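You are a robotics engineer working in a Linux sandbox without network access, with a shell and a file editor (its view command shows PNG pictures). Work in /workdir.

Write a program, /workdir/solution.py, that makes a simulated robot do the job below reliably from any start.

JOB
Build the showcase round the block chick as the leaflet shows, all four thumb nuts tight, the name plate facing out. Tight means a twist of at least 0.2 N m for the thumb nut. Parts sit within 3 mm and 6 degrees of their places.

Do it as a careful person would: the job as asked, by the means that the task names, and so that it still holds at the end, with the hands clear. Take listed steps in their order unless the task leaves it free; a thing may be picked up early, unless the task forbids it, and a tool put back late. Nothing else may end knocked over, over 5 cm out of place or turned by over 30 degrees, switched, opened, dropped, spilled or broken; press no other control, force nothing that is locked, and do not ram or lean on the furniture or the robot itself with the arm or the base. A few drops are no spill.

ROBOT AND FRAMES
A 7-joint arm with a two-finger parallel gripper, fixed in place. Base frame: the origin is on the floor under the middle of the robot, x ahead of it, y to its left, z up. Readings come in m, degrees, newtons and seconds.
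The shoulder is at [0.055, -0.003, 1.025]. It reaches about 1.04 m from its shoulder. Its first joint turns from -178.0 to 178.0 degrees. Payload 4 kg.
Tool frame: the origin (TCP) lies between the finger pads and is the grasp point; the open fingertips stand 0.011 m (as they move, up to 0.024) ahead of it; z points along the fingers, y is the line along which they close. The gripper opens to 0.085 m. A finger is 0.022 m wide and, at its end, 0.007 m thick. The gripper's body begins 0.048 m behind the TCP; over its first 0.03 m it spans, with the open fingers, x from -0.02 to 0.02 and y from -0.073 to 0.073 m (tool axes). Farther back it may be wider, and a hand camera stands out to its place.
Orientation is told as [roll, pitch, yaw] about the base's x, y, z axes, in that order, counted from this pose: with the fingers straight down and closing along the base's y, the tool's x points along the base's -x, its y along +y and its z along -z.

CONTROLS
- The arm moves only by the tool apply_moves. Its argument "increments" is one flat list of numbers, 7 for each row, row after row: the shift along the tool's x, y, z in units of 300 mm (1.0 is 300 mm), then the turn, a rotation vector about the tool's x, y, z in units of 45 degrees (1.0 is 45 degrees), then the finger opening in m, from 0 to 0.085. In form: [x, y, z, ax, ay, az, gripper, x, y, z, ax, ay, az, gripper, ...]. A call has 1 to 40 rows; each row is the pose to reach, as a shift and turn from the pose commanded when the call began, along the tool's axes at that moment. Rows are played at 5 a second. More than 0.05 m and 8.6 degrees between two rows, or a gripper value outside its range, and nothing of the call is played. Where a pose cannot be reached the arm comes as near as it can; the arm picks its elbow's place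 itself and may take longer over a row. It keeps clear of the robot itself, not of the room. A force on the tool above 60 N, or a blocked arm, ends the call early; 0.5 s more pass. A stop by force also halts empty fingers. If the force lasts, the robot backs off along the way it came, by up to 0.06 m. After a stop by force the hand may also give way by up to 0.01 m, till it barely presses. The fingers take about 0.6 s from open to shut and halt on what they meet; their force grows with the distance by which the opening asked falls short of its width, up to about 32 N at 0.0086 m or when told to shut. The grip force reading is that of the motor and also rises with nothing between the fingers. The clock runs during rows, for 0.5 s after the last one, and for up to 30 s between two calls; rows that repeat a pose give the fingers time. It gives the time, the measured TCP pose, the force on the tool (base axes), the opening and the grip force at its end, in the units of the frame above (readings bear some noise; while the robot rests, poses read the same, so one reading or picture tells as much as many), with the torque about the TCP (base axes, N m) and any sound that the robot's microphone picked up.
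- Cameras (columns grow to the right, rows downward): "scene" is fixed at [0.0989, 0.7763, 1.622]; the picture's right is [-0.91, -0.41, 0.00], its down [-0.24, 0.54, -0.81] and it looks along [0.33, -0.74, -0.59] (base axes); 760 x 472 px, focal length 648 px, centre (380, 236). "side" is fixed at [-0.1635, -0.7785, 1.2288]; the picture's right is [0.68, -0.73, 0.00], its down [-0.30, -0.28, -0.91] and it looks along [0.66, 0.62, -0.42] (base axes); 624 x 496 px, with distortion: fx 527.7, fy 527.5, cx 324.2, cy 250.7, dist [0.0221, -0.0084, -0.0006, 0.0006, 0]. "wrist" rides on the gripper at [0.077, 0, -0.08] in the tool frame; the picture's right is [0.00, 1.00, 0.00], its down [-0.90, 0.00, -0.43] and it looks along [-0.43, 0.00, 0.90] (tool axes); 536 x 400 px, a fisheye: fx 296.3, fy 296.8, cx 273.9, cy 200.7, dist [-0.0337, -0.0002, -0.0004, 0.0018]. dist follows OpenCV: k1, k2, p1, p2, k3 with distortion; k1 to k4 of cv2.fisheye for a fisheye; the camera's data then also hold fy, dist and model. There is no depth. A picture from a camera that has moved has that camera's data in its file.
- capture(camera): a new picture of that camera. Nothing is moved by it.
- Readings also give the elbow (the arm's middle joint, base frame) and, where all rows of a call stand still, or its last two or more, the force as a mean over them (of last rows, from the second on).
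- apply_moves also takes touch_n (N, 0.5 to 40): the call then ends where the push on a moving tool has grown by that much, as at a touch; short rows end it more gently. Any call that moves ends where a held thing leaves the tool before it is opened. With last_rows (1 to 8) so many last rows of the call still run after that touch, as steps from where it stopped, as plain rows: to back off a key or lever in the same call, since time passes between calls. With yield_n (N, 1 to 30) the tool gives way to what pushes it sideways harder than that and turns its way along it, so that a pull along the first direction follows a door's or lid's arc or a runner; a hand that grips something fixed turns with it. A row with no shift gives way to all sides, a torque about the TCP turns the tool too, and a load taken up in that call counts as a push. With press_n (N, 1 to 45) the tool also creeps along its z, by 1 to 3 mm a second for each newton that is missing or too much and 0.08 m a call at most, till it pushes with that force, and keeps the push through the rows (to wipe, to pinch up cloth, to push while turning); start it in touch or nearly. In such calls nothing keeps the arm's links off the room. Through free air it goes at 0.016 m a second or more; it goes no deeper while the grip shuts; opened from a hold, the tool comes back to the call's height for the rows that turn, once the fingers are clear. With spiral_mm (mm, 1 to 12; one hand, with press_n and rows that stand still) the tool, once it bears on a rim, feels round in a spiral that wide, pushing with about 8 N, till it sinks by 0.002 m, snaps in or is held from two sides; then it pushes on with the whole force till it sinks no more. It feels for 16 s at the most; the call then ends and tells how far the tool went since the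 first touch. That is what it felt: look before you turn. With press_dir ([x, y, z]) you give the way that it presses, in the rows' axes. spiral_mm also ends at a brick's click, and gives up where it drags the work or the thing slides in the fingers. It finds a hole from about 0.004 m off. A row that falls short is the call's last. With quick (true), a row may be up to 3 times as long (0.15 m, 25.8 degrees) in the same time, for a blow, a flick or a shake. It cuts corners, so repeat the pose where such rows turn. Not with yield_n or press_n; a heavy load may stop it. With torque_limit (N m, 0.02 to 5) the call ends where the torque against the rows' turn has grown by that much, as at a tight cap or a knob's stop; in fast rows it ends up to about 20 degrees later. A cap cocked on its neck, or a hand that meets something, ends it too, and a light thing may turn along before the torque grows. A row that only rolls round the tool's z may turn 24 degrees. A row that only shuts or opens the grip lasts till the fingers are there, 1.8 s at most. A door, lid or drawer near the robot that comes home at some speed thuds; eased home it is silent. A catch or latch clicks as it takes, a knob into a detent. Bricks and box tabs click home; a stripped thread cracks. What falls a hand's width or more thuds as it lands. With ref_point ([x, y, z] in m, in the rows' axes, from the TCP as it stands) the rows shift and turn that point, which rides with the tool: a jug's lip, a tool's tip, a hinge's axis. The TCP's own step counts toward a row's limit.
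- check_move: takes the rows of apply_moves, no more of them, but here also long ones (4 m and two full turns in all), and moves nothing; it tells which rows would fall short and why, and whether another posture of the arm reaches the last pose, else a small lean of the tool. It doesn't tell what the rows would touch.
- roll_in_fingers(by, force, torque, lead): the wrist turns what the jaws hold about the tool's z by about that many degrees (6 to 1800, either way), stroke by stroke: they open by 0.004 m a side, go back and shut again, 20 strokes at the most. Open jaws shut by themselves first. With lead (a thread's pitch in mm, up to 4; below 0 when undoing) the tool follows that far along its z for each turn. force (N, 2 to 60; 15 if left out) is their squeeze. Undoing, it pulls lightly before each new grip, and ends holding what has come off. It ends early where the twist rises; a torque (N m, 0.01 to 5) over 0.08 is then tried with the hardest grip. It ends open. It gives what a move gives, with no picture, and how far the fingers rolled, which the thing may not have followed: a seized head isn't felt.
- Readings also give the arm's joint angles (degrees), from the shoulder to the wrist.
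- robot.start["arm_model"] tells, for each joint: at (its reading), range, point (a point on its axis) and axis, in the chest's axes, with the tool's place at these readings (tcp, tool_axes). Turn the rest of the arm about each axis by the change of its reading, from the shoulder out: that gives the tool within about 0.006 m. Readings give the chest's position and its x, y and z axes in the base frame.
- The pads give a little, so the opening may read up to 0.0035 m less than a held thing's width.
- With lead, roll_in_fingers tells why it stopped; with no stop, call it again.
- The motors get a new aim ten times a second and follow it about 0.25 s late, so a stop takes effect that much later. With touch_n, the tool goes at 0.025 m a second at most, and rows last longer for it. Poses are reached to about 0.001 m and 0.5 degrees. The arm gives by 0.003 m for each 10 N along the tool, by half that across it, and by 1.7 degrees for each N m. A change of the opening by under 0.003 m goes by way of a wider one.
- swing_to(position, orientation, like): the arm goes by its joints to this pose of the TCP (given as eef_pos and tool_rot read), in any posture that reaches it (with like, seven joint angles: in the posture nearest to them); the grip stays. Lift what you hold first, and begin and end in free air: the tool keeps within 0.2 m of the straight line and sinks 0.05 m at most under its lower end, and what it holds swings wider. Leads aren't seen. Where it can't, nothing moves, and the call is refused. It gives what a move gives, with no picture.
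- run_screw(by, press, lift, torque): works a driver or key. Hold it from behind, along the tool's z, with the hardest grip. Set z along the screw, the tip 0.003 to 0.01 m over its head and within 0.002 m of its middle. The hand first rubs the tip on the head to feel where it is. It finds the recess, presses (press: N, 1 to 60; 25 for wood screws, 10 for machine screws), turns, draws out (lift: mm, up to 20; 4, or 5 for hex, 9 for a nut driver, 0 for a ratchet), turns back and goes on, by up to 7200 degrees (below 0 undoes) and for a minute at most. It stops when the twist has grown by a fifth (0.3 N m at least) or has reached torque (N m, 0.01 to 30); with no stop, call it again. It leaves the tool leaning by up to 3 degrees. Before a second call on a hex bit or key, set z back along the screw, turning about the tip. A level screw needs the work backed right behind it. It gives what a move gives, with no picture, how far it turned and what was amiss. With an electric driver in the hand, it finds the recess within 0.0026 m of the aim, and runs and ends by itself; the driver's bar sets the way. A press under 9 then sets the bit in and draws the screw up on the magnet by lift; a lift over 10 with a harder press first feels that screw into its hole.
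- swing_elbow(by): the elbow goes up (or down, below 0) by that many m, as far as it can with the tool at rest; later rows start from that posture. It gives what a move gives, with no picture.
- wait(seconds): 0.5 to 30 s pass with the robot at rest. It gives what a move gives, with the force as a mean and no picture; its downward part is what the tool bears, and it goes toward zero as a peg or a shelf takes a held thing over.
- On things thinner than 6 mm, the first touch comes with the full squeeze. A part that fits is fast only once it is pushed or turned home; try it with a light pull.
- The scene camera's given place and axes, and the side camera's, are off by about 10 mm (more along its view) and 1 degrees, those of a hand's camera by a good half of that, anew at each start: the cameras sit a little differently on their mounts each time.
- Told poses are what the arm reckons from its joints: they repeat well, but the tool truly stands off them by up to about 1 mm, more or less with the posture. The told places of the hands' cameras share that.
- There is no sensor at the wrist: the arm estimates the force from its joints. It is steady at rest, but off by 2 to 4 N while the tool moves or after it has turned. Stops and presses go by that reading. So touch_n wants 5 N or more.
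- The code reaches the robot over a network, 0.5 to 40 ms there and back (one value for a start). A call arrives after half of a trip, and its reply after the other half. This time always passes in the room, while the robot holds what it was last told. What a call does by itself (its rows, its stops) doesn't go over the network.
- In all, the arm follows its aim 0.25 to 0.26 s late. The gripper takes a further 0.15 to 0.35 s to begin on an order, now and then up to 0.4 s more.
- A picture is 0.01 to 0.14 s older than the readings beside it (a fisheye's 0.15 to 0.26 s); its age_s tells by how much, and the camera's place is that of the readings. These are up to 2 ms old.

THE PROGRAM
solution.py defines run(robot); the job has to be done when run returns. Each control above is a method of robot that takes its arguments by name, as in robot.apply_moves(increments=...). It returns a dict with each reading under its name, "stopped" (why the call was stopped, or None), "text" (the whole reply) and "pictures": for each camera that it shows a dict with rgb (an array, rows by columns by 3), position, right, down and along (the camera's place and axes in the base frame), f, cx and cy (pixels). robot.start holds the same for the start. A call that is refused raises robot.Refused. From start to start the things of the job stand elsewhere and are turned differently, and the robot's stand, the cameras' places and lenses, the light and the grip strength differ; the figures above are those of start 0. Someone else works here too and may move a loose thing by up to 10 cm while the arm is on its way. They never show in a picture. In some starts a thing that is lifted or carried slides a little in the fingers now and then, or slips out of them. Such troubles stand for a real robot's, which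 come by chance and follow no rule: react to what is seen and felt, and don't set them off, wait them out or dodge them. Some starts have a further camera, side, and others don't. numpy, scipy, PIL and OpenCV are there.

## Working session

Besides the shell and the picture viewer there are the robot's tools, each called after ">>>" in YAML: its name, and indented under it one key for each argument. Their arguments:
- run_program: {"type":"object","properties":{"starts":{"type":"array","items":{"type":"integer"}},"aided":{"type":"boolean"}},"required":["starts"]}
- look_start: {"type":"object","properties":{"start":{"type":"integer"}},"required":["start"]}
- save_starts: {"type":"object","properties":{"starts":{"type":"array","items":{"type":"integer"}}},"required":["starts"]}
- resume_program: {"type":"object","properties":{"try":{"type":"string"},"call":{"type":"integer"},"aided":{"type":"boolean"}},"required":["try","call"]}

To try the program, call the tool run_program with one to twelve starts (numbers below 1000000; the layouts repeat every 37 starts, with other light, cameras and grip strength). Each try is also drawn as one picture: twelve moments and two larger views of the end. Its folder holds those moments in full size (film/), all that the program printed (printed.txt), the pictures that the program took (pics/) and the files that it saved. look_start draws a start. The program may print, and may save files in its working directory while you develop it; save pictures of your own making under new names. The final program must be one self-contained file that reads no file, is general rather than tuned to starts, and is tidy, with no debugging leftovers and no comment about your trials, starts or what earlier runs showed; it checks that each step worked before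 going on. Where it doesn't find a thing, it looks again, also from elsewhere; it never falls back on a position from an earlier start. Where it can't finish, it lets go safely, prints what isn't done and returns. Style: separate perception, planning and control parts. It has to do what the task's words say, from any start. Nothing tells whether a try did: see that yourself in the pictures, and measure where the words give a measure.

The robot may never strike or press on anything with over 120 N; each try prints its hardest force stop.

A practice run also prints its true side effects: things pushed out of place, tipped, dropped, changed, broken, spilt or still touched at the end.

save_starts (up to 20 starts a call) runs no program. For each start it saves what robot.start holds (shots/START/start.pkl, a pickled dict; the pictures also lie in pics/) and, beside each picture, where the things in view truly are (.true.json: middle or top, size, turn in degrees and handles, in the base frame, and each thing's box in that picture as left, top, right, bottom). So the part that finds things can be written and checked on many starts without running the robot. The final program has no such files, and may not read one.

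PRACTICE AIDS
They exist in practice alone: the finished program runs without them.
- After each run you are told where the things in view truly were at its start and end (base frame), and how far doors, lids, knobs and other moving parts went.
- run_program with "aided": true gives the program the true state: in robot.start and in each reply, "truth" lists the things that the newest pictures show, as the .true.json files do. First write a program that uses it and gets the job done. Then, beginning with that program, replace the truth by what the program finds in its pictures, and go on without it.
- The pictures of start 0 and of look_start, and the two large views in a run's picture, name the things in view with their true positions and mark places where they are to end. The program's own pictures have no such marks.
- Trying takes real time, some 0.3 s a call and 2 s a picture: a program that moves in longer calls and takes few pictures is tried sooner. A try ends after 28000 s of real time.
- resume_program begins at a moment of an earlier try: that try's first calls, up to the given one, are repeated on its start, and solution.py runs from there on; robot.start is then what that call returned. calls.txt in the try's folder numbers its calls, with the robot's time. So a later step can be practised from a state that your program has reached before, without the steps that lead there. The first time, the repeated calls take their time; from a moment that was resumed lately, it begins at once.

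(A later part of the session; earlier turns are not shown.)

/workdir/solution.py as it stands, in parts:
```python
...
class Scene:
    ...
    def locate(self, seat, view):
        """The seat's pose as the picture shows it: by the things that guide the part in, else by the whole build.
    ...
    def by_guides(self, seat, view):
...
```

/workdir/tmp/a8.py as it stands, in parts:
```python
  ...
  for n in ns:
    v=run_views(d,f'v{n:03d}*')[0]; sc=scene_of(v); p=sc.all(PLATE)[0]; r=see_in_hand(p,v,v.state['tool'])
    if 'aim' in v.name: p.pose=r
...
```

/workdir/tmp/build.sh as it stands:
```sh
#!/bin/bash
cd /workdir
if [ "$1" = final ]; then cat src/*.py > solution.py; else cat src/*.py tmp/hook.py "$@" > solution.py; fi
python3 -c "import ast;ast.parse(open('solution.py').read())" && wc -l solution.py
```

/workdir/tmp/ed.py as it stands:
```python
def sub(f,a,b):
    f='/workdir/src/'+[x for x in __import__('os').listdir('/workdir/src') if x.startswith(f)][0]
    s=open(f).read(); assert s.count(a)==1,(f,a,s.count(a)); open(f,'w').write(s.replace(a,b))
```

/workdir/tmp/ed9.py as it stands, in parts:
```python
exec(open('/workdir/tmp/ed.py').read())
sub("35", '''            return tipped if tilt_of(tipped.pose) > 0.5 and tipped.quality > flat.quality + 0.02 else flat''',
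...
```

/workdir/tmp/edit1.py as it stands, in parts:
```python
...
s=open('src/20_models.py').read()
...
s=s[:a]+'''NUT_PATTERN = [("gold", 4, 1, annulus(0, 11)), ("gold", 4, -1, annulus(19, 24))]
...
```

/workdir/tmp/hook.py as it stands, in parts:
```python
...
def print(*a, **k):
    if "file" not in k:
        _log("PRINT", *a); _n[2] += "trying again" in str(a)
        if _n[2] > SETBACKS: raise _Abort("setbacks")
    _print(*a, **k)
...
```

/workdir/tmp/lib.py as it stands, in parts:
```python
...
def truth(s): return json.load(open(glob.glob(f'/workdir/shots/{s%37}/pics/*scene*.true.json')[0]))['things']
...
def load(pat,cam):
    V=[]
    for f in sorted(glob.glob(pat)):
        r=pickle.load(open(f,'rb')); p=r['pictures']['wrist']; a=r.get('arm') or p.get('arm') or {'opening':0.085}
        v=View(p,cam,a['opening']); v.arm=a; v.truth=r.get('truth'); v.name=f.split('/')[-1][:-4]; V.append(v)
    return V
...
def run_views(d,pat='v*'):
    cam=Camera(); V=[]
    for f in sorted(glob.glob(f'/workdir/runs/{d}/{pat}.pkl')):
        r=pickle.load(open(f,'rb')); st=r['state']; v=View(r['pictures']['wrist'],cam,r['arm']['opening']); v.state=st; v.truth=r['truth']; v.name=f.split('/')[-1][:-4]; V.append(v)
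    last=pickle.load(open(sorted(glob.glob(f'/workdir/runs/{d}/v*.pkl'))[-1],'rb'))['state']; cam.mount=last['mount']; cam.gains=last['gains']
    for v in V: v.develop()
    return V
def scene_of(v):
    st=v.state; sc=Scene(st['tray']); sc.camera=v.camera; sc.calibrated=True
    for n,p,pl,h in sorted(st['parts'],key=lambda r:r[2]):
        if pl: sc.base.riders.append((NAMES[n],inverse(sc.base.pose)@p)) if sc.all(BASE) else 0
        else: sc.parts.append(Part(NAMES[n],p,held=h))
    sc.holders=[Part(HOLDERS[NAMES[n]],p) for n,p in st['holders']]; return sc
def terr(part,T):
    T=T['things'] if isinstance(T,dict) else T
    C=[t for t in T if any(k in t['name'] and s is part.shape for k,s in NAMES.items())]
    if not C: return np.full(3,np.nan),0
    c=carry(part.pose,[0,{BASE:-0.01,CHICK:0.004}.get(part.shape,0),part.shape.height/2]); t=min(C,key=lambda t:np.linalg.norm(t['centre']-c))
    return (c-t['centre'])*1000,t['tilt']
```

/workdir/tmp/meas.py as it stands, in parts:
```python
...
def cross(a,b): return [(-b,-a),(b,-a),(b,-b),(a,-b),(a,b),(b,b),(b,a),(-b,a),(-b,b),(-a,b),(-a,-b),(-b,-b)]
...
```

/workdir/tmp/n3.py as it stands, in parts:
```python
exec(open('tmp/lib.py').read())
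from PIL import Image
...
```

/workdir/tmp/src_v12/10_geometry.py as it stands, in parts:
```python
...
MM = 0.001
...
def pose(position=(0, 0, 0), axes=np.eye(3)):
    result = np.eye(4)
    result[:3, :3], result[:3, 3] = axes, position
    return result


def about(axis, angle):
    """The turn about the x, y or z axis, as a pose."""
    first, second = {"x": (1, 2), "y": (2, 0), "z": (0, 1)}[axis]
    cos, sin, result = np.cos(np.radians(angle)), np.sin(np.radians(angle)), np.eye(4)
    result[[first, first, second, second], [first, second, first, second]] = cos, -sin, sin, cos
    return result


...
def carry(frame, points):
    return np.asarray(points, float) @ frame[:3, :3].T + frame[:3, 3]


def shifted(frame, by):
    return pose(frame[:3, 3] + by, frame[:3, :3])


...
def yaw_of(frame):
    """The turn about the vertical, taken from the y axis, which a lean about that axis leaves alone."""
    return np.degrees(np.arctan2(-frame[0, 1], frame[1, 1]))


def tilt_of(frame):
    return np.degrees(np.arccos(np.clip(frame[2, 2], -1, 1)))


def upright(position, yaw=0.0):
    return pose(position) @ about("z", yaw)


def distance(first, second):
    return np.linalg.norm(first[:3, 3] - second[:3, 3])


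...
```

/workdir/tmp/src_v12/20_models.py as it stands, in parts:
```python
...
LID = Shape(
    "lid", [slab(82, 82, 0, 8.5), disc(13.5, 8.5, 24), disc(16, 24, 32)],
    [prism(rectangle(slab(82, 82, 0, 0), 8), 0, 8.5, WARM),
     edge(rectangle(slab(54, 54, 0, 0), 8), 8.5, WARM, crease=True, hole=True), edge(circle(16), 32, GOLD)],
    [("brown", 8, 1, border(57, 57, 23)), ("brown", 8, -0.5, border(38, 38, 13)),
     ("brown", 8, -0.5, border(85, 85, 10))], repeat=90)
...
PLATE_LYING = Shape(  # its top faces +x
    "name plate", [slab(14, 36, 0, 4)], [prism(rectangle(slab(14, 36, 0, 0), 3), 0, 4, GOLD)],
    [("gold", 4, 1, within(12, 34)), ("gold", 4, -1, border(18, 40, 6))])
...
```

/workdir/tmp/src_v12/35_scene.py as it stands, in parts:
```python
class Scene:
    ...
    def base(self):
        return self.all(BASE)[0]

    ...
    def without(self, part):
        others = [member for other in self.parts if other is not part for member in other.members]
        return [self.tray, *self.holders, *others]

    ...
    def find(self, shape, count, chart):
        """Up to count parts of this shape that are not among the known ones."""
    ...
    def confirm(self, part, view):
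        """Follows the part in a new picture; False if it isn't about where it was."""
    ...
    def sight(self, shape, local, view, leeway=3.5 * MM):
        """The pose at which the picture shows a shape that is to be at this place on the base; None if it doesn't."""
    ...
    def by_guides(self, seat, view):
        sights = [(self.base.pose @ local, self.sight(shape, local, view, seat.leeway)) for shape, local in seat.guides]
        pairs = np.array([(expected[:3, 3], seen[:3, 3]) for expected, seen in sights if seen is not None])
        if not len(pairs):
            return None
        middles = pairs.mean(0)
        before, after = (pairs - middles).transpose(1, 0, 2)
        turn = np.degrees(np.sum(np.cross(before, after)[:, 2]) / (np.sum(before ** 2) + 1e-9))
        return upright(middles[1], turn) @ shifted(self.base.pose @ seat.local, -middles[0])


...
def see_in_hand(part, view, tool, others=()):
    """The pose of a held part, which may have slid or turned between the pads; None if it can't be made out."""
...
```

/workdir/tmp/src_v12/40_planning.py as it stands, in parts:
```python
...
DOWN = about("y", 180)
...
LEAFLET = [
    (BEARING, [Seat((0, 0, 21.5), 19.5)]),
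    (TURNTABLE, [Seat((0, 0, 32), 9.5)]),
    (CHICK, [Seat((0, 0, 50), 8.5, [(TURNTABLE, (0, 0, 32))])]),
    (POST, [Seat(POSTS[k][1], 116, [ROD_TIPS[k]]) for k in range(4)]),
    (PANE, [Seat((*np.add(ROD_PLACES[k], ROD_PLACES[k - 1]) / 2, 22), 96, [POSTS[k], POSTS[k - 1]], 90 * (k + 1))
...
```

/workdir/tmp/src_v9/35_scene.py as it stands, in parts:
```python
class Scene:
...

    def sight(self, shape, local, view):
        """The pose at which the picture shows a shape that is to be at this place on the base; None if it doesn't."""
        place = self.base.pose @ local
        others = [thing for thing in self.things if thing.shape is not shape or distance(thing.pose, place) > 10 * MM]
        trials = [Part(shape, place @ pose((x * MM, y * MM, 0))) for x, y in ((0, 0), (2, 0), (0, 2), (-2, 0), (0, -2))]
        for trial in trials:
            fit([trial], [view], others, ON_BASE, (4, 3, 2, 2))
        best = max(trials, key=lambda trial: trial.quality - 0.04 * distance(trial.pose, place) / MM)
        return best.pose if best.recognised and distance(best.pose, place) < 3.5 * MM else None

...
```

```bash
cd /workdir; export OMP_NUM_THREADS=1; cat > tmp/l2.py <<'E'
exec(open('tmp/lib.py').read())
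import re,os
out=[]
ds=sorted(glob.glob('/workdir/runs/0[23][0-9]_start*/log.txt'))
ds=[d for d in ds if d.split('/')[-2][:3] in ('028','029','030','031','033')]
half=int(sys.argv[1])
for f in ds[half::2]:
    d=f.split('/')[-2]; L=open(f).read()
    ns=sorted(set(int(a) for a in re.findall(r'v(\d+) hand lid.*\n.*v\1 confirm base True',L)))
    for n in ns[:1]+ns[1:][-1:]:
        try:
            v=run_views(d,f'v{n:03d}*')[0]; sc=scene_of(v)
            lid=[p for p in sc.parts if p.held][0]
            tool=v.state['tool']; lid.pose=tool@v.state['in_hand']
            p=see_in_hand(lid,v,tool,sc.without(lid))
            if p is not None: lid.pose=p
            prior=sc.base.pose.copy(); e0=terr(sc.base,v.truth)[0]
            ok=sc.confirm(sc.base,v); e1=terr(sc.base,v.truth)[0]
            seat=[s for sh,ss in LEAFLET if sh is LID for s in ss][0]
            tips=[(sc.base.pose@loc, sc.sight(sh,loc,v)) for sh,loc in seat.guides]
            T=v.truth['things'] if isinstance(v.truth,dict) else v.truth
            out.append(dict(d=d,n=n,first=n==ns[0],tries=len(ns),prior=prior,base=sc.base.pose,e0=e0,e1=e1,el=terr(lid,v.truth)[0],tips=tips,cam=v.pose if hasattr(v,'pose') else None,tool=tool,lid=lid.pose,T=T))
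        except Exception as e: print(d,n,repr(e)[:80])
pickle.dump(out,open(f'tmp/l2_{half}.pkl','wb')); print(len(out))
E
(timeout 200 python tmp/l2.py 0 & timeout 200 python tmp/l2.py 1; wait) 2>&1 | tail; sed -n 76,112p src/30_perception.py
```

```text
030_start210 190 TypeError("'NoneType' object is not iterable")
9
030_start201 66 TypeError("'NoneType' object is not iterable")
030_start203 71 TypeError("'NoneType' object is not iterable")
030_start205 69 TypeError("'NoneType' object is not iterable")
030_start205 70 TypeError("'NoneType' object is not iterable")
030_start207 81 TypeError("'NoneType' object is not iterable")
030_start209 76 TypeError("'NoneType' object is not iterable")
030_start211 84 TypeError("'NoneType' object is not iterable")
9
class View:
    """A picture of the wrist camera, a fisheye."""

    def __init__(self, picture, camera, opening):
        self.camera, self.rgb = camera, picture["rgb"]
        left, _, right = np.linalg.svd(np.array([picture["right"], picture["down"], picture["along"]], float).T)
        self.told = pose(picture["position"], left @ right)
        self.focal = np.array([picture["f"], picture.get("fy", picture["f"])])
        self.centre = np.array([picture["cx"], picture["cy"]])
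        self.distortion = np.array(picture["dist"])
        self.opening = opening
        self.develop()

    @property
    def frame(self):
        return self.told @ self.camera.mount

    def develop(self):
        rgb = np.float32(self.rgb) * self.camera.gains
        self.image = np.dstack([rgb, 400 * (rgb[..., 1] - rgb[..., 2]) / (rgb.sum(2) + 60)])
        self.colours, self.clipped = {}, ramp(np.float32(self.rgb), 235, 250)
        self.free = self.clear_of_fingers()

    def clear_of_fingers(self):
        free = np.zeros(self.rgb.shape[:2], np.uint8)
        cv2.circle(free[:-6], tuple(int(c) for c in self.centre), 295, 1, -1)
        axes = np.array([[0, 1, 0], np.cross(CAMERA_AXIS, [0, 1, 0]), CAMERA_AXIS]).T
        tool = self.told @ inverse(pose(CAMERA_PLACE, axes))
        for corners in hand_corners(self.opening, self.opening)[:4].reshape(-1, 8, 3):
            cv2.fillConvexPoly(free, cv2.convexHull(self.project(carry(tool, corners)).astype(np.int32)), 0)
        return cv2.erode(free, np.ones((7, 7)), borderValue=0).astype(np.float32)

    def project(self, points):
        local = carry(inverse(self.frame), points)
        radius = np.hypot(local[..., 0], local[..., 1]) + 1e-12
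        angle = np.arctan2(radius, local[..., 2])
        bent = angle * np.polyval([*self.distortion[::-1], 1], np.minimum(angle, 1.3) ** 2)
```

```bash
cd /workdir; export OMP_NUM_THREADS=1; sed -i "s/cam=v.pose if hasattr(v,'pose') else None/cam=v.frame/; s/in ('028','029','030','031','033')/in ('024','025','026','027','028','029','031','033')/" tmp/l2.py; (timeout 200 python tmp/l2.py 0 & timeout 200 python tmp/l2.py 1; wait) 2>&1 | tail -4; cat > tmp/l3.py <<'E'
exec(open('tmp/lib.py').read())
R=sum((pickle.load(open(f'tmp/l2_{h}.pkl','rb')) for h in (0,1)),[])
def rigid(pairs,base):
    pairs=np.array(pairs); m=pairs.mean(0); b,a=(pairs-m).transpose(1,0,2)
    turn=np.degrees(np.sum(np.cross(b,a)[:,2])/(np.sum(b**2)+1e-9))
    return upright(m[1],turn)@shifted(base,-m[0]),turn
for r in sorted(R,key=lambda r:(r['d'],r['n'])):
    ax=about('z',yaw_of(r['tool']))[:3,:3].T
    def mis(P):
        e=r['e1']+(carry(P,(0,-0.01,0))-carry(r['base'],(0,-0.01,0)))*1000-r['el']
        return (ax@e)[:2]
    P=[(e[:3,3],s[:3,3]) for e,s in r['tips'] if s is not None]
    A=[(e,s) for e,s in P if np.linalg.norm(e-s)<.002]
    a=mis(rigid(A,r['base'])[0]) if A else mis(r['base'])
    b=c=np.full(2,np.nan);k=t=np.nan
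    if len(P)>=2:
        Q,t=rigid(P,r['base']); b=mis(Q)
        k=np.linalg.norm(P[0][0]-P[1][0])/np.linalg.norm(P[0][1]-P[1][1]); cam=r['cam'][:3,3]
        c=mis(rigid([(e,cam+(s-cam)*k) for e,s in P],r['base'])[0])
    f=lambda x:'%5.1f %5.1f'%tuple(x)
    print(r['d'][2:].ljust(11),'tr%2d'%r['tries'],'ln%2.0f'%tilt_of(r['tool']@DOWN),'n%d/%d'%(len(A),len(P)),'|now',f(a),'|both',f(b),'|scaled',f(c),'|base',f(mis(r['base'])),'|prior',f(mis(r['prior'])),'|k %.3f t %.1f'%(k,t),'|lid',f((ax@r['el'])[:2]))
E
python tmp/l3.py
```

```text
9
9
3_start14   tr 1 ln 0 n2/2 |now   0.8   0.1 |both   0.8   0.1 |scaled   0.8   0.1 |base   0.2  -0.8 |prior   0.1  -0.5 |k 1.001 t 0.1 |lid  -1.4  -1.4
3_start15   tr 8 ln10 n2/2 |now  -2.0   1.4 |both  -2.0   1.4 |scaled  -0.9   1.3 |base  -1.1   2.0 |prior  -1.1   0.8 |k 0.983 t -0.3 |lid  -0.1   0.0
3_start15   tr 8 ln10 n0/2 |now  -1.4   0.6 |both  -3.0   0.5 |scaled  -1.9   0.5 |base  -1.4   0.6 |prior  -1.5   0.8 |k 0.982 t -0.1 |lid  -0.3   1.0
3_start200  tr 2 ln10 n1/2 |now  -1.6  -1.1 |both  -1.8  -0.2 |scaled  -1.2  -0.2 |base   0.2  -0.1 |prior   0.2   0.2 |k 0.991 t 0.2 |lid   1.1  -0.6
3_start200  tr 2 ln10 n0/2 |now   0.7   0.5 |both  -1.0   0.5 |scaled   0.2   0.5 |base   0.7   0.5 |prior   0.4   0.1 |k 0.982 t 0.1 |lid   0.9  -0.8
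3_start210  tr 8 ln10 n1/2 |now  -2.5  -0.6 |both  -2.4   1.0 |scaled  -0.9   0.9 |base  -1.3   0.4 |prior  -0.2  -1.4 |k 0.977 t -0.1 |lid   0.1   0.9
3_start210  tr 8 ln11 n2/2 |now  -2.3  -0.1 |both  -2.3  -0.1 |scaled  -1.0  -0.1 |base  -1.2  -0.4 |prior  -1.4  -0.4 |k 0.981 t 0.0 |lid   0.5   1.1
3_start212  tr14 ln10 n1/2 |now  -3.3   1.6 |both  -3.4   0.2 |scaled  -2.4   0.1 |base  -1.7   1.2 |prior  -0.9  -0.7 |k 0.983 t -0.1 |lid   0.3   0.1
3_start212  tr14 ln11 n1/2 |now  -2.8   1.4 |both  -3.0   0.3 |scaled  -2.2   0.2 |base  -1.3   0.8 |prior  -2.2   1.9 |k 0.987 t -0.2 |lid   0.5   0.1
3_start214  tr 1 ln 0 n2/2 |now   0.7   0.8 |both   0.7   0.8 |scaled   0.7   0.8 |base   0.1   1.5 |prior  -0.3   0.9 |k 1.001 t 0.2 |lid  -0.5   0.1
3_start217  tr 2 ln 1 n2/2 |now  -0.2   2.1 |both  -0.2   2.1 |scaled  -0.2   2.1 |base   0.7   1.7 |prior   0.7   0.7 |k 1.000 t 0.4 |lid  -0.8   0.4
3_start217  tr 2 ln 1 n2/2 |now  -0.2   0.4 |both  -0.2   0.4 |scaled  -0.2   0.4 |base  -0.1   1.1 |prior  -0.2   1.2 |k 1.000 t -0.3 |lid  -0.8   0.4
3_start25   tr 2 ln10 n1/2 |now  -2.0  -2.2 |both  -1.9  -0.5 |scaled  -0.2  -0.5 |base  -0.8  -0.6 |prior  -0.2   1.5 |k 0.975 t -0.1 |lid  -1.0  -0.3
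3_start25   tr 2 ln 9 n0/2 |now  -1.2  -0.9 |both  -2.7  -0.7 |scaled  -0.8  -0.8 |base  -1.2  -0.9 |prior  -1.1  -1.6 |k 0.971 t 0.1 |lid  -0.7   0.7
3_start3    tr 1 ln 1 n2/2 |now  -0.1   0.7 |both  -0.1   0.7 |scaled  -0.0   0.7 |base  -1.2   0.6 |prior  -0.8  -0.2 |k 0.995 t -0.2 |lid   0.7   0.3
3_start69   tr 1 ln 0 n2/2 |now  -0.6  -1.0 |both  -0.6  -1.0 |scaled  -0.6  -1.0 |base  -1.2  -2.0 |prior  -0.5   0.4 |k 1.001 t 0.2 |lid  -0.0   0.3
3_start88   tr 1 ln 0 n2/2 |now  -0.2   0.0 |both  -0.2   0.0 |scaled  -0.3  -0.0 |base  -0.4   0.1 |prior  -0.0   0.2 |k 1.004 t 0.0 |lid  -0.4  -0.3
3_start9    tr 1 ln10 n0/2 |now  -0.6  -0.3 |both  -2.9   0.2 |scaled  -1.7   0.4 |base  -0.6  -0.3 |prior  -0.5   0.5 |k 0.980 t -0.1 |lid  -0.5   0.4
```

```bash
cd /workdir; sed -n 128,156p src/40_planning.py; grep -n "def find_plate" -A40 src/35_scene.py; grep -n "leeway\|\.sight(" src/*.py tmp/*hook*.py tmp/x_*.py 2>/dev/null | head -20
```

```text
           PLATE_UPSIDE_DOWN: (14, 2, 1.2), PLATE_LYING: (2, 14, 1.2)}


class Seat:
    """A part's place on the base (mm, degrees), and how far over it the part begins to enter.

    guides: the things that lead it in. leeway: how far from their places on the base they may be seen.
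    """

    def __init__(self, place, depth, guides=(), yaw=0, leeway=3.5):
        self.local, self.depth, self.leeway = upright(np.array(place) * MM, yaw), depth * MM, leeway * MM
        self.guides = [(shape, pose(np.array(at) * MM)) for shape, at in guides]


ROD_TIPS = [(ROD_TIP, (x, y, ROD_TOP)) for x, y in ROD_PLACES]
POSTS = [(POST, (x, y, 18)) for x, y in ROD_PLACES]
LEAFLET = [
    (BEARING, [Seat((0, 0, 21.5), 19.5)]),
    (TURNTABLE, [Seat((0, 0, 32), 9.5)]),
    (CHICK, [Seat((0, 0, 50), 8.5, [(TURNTABLE, (0, 0, 32))])]),
    (POST, [Seat(POSTS[k][1], 116, [ROD_TIPS[k]]) for k in range(4)]),
    (PANE, [Seat((*np.add(ROD_PLACES[k], ROD_PLACES[k - 1]) / 2, 22), 96, [POSTS[k], POSTS[k - 1]], 90 * (k + 1))
            for k in range(4)]),
    (LID, [Seat((0, 0, 118), 16, ROD_TIPS, leeway=2)]),
    (NUT, [Seat((*ROD_PLACES[k], 132), 1.7, [ROD_TIPS[k]]) for k in range(4)]),
    (PLATE, [Seat((0, SLOT_Y, 18), 8, [(SLOT, (0, 0, 0))])])]


class Room:
200:    def find_plate(self, chart):
201-        """The name plate, which may have fallen flat; its title then tells where its top is, if it lies face up."""
202-        lying = self.find(PLATE_LYING, 1, chart)
203-        for plate in lying:
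204-            near = near_views(chart.views, plate.pose)[:3]
205-            plate.pose = max((plate.pose, plate.pose @ about("z", 180)),
206-                             key=lambda place: sum(lettering(place @ FACE_UP, view) for view in near))
207-        return sorted(lying + self.find(PLATE, 1, chart), key=lambda plate: -plate.quality)
208-
209-    def find_tall(self, lost, views):
210-        """A post or a pane: one that stands or, given many pictures, one that leans or lies anyhow."""
211-        def tried(place, errors=LOOSE, reaches=(8, 5, 3, 2, 2)):
212-            part = Part(shape, place, fallen=True)
213-            fit([part], views, self.things + rims, errors, reaches)
214-            return part
215-
216-        def best_of(parts):
217-            edges_due = 0.8 * max(part.edges_seen for part in parts)
218-            return max(parts, key=lambda part: part.merit(edges_due))
219-
220-        shape, thorough, rims = lost.shape, len(views) > 5, []
221-        for pane in self.all(PANE) if thorough and shape is PANE else []:
222-            pane.pose = best_of([tried(pane.pose @ about("x", lean), IN_RACK, (3, 2, 2)) for lean in (0, 4, -4)]).pose
223-        rims = [Part(PANE_RIM, pane.pose) for pane in self.all(PANE)]
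224-        standing = self.find(shape, 1, self.chart(views))
225-        starts = [part.pose for part in standing]
226-        if thorough:
227-            tips = [about("z", turn) @ about("x", 22) @ about("z", spin - turn)
228-                    for turn in range(0, 360, 45) for spin in (0, 45)]
229-            tops = [place for _, place in self.chart(views).matches(shape, 8)
230-                    if shape is POST and not self.taken(Part(shape, place))]
231-            starts += [pivoted(place, tip, shape.height * UP) for place in tops[:1] for tip in tips]
232-            known = [member for part in self.parts for member in part.members]
233-            starts += Volume(views, self.tray.pose, shape, known).matches(6)
234-        if not starts:
235-            return []
236-        best = best_of([tried(place) for place in starts])
237-        for _ in range(12 * thorough):
238-            nudge = twist(RANDOM.normal(size=6) * np.repeat([3 * MM, 0.07], 3))
239-            best = best_of([best, tried(pivoted(best.pose, nudge, shape.height / 2 * UP), reaches=(5, 3, 2, 2))])
240-        ends = [best.pose, turned_over(shape, best.pose)]
src/35_scene.py:266:    def sight(self, shape, local, view, leeway=3.5 * MM):
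src/35_scene.py:274:        return best.pose if best.recognised and distance(best.pose, place) < leeway else None
src/35_scene.py:287:        sights = [(self.base.pose @ local, self.sight(shape, local, view, seat.leeway)) for shape, local in seat.guides]
src/40_planning.py:134:    guides: the things that lead it in. leeway: how far from their places on the base they may be seen.
src/40_planning.py:137:    def __init__(self, place, depth, guides=(), yaw=0, leeway=3.5):
src/40_planning.py:138:        self.local, self.depth, self.leeway = upright(np.array(place) * MM, yaw), depth * MM, leeway * MM
src/40_planning.py:151:    (LID, [Seat((0, 0, 118), 16, ROD_TIPS, leeway=2)]),
src/60_job.py:104:                place = scene.sight(shape, seat.local, view)
```

```bash
cd /workdir; export OMP_NUM_THREADS=1; python - <<'E'
exec(open('tmp/ed.py').read())
sub('40','''    guides: the things that lead it in. leeway: how far from their places on the base they may be seen.
    """

    def __init__(self, place, depth, guides=(), yaw=0, leeway=3.5):
        self.local, self.depth, self.leeway = upright(np.array(place) * MM, yaw), depth * MM, leeway * MM
''','''    guides: the things that lead it in. rigid: they count only where several are seen, at their true spacing.
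    """

    def __init__(self, place, depth, guides=(), yaw=0, rigid=False):
        self.local, self.depth, self.rigid = upright(np.array(place) * MM, yaw), depth * MM, rigid
''')
sub('40','ROD_TIPS, leeway=2)','ROD_TIPS, rigid=True)')
sub('35','def sight(self, shape, local, view, leeway=3.5 * MM):','def sight(self, shape, local, view):')
sub('35','distance(best.pose, place) < leeway else None','distance(best.pose, place) < 3.5 * MM else None')
sub('35','self.sight(shape, local, view, seat.leeway))','self.sight(shape, local, view))')
sub('35','''        if not len(pairs):
            return None
        middles = pairs.mean(0)
        before, after = (pairs - middles).transpose(1, 0, 2)
''','''        if len(pairs) < (2 if seat.rigid else 1):
            return None
        middles = pairs.mean(0)
        before, after = (pairs - middles).transpose(1, 0, 2)
        if seat.rigid and abs(np.linalg.norm(after) / np.linalg.norm(before) - 1) > 0.008:
            return None
''')
sub('35','''        lying = self.find(PLATE_LYING, 1, chart)
''','''        lying = [plate for plate in self.find(PLATE_LYING, 1, chart) if tilt_of(plate.pose) < 50]
''')
E
grep -n "    def find(self" -A26 src/35_scene.py; grep -n "def find_again" -A22 src/35_scene.py; grep -n "def tilt_of" -A4 src/10_geometry.py
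```

```text
86:    def find(self, shape, count, chart):
87-        """Up to count parts of this shape that are not among the known ones."""
88-        found = []
89-        places = (place for score, place in chart.matches(shape, 40)
90-                  if score > 0.12 and not self.taken(Part(shape, place), found) and near_views(chart.views, place))
91-        for place in islice(places, count + 7):
92-            turns = {BASE: range(0, 360, 90), CHICK: range(0, 360, 30), POST: (0, 22, 45, 67)}.get(shape, (0,))
93-            if shape is PLATE and place[:3, 1] @ self.tray.pose[:3, 1] < 0:
94-                turns = (180,)  # till it is read, it is taken to face the tray's front
95-            part = self.settle(shape, [place @ about("z", turn) for turn in turns], chart.views)
96-            if part.recognised and not self.taken(part, found):
97-                found.append(part)
98-            if len(found) == count:
99-                break
100-        return found
101-
102-    def taken(self, part, found=()):
103-        """Whether a find is only another sight of a known part, and doesn't lie on top of it."""
104-        for other in [*(member for known in self.parts if not known.held for member in known.members), *found]:
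105-            middle, underside = carry(inverse(other.pose), part.middle), part.position[2] - other.position[2]
106-            can_bear = other.shape in (BASE, LID, TURNTABLE)
107-            if any(covers(solid, middle, 5 * MM) and (underside < solid[5] - 5 * MM or not can_bear)
108-                   for solid in other.shape.solids):
109-                return True
110-        return False
111-
112-    def settle(self, shape, starts, views):
152:    def find_again(self, part, views):
153-        """Gives a part that was lost the pose at which the pictures show it; False if they don't."""
154-        self.parts.remove(part)
155-        if part.riders:
156-            found = self.find_build(part, views)
157-        elif part.shape.patches:
158-            found = self.find_tall(part, views)
159-        else:
160-            found = self.find_small(part.shape, views)
161-        self.parts.append(part)
162-        if found:
163-            part.shape, part.pose, part.fallen = found[0].shape, found[0].pose, found[0].fallen
164-        return bool(found)
165-
166-    def find_small(self, shape, views):
167-        """A part that may have fallen on the ground or on the build."""
168-        points = [carry(base.pose, (0, y, 0)) for base in self.all(BASE) for y in (-0.1, -0.07, -0.035, 0)]
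169-        for height in sorted({0, *(round(self.floor(point) - self.tray.position[2], 2) for point in points)}):
170-            chart = self.chart(views, height=height)
171-            if shape in NUTS:
172-                found = self.find_nut(chart)
173-            elif shape in PLATES:
174-                found = self.find_plate(chart)
62:def tilt_of(frame):
63-    return np.degrees(np.arccos(np.clip(frame[2, 2], -1, 1)))
64-
65-
66-def upright(position, yaw=0.0):
```

```bash
cd /workdir; export OMP_NUM_THREADS=1; tmp/build.sh final; cp -r src tmp/src_v13; cp solution.py tmp/solution_final_b.py; python -c "
import ast;s=open('solution.py').read();ast.parse(s);print(len(s.splitlines()),max(map(len,s.splitlines())));import solution"; grep -n -i -E "truth|pickle|open\(|debug" solution.py | head; cat > tmp/l4.py <<'E'
exec(open('tmp/lib.py').read())
for d,n in (('033_start212',77),('033_start14',None),('033_start88',None)):
    import re
    L=open(f'runs/{d}/log.txt').read(); n=int(re.findall(r'v(\d+) hand lid',L)[0])
    v=run_views(d,f'v{n:03d}*')[0]; sc=scene_of(v)
    lid=[p for p in sc.parts if p.held][0]; lid.pose=v.state['tool']@v.state['in_hand']
    seat=[s for sh,ss in LEAFLET if sh is LID for s in ss][0]
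    P=sc.locate(seat,v); print(d, sc.by_guides(seat,v) is not None, P[:3,3]*1000)
E
python tmp/l4.py
```

```text
2339 solution.py
2339 120
033_start212 False [564.55 282.71 868.43]
033_start14 True [501.76 382.52 866.93]
033_start88 True [502.49 385.17 867.32]
```

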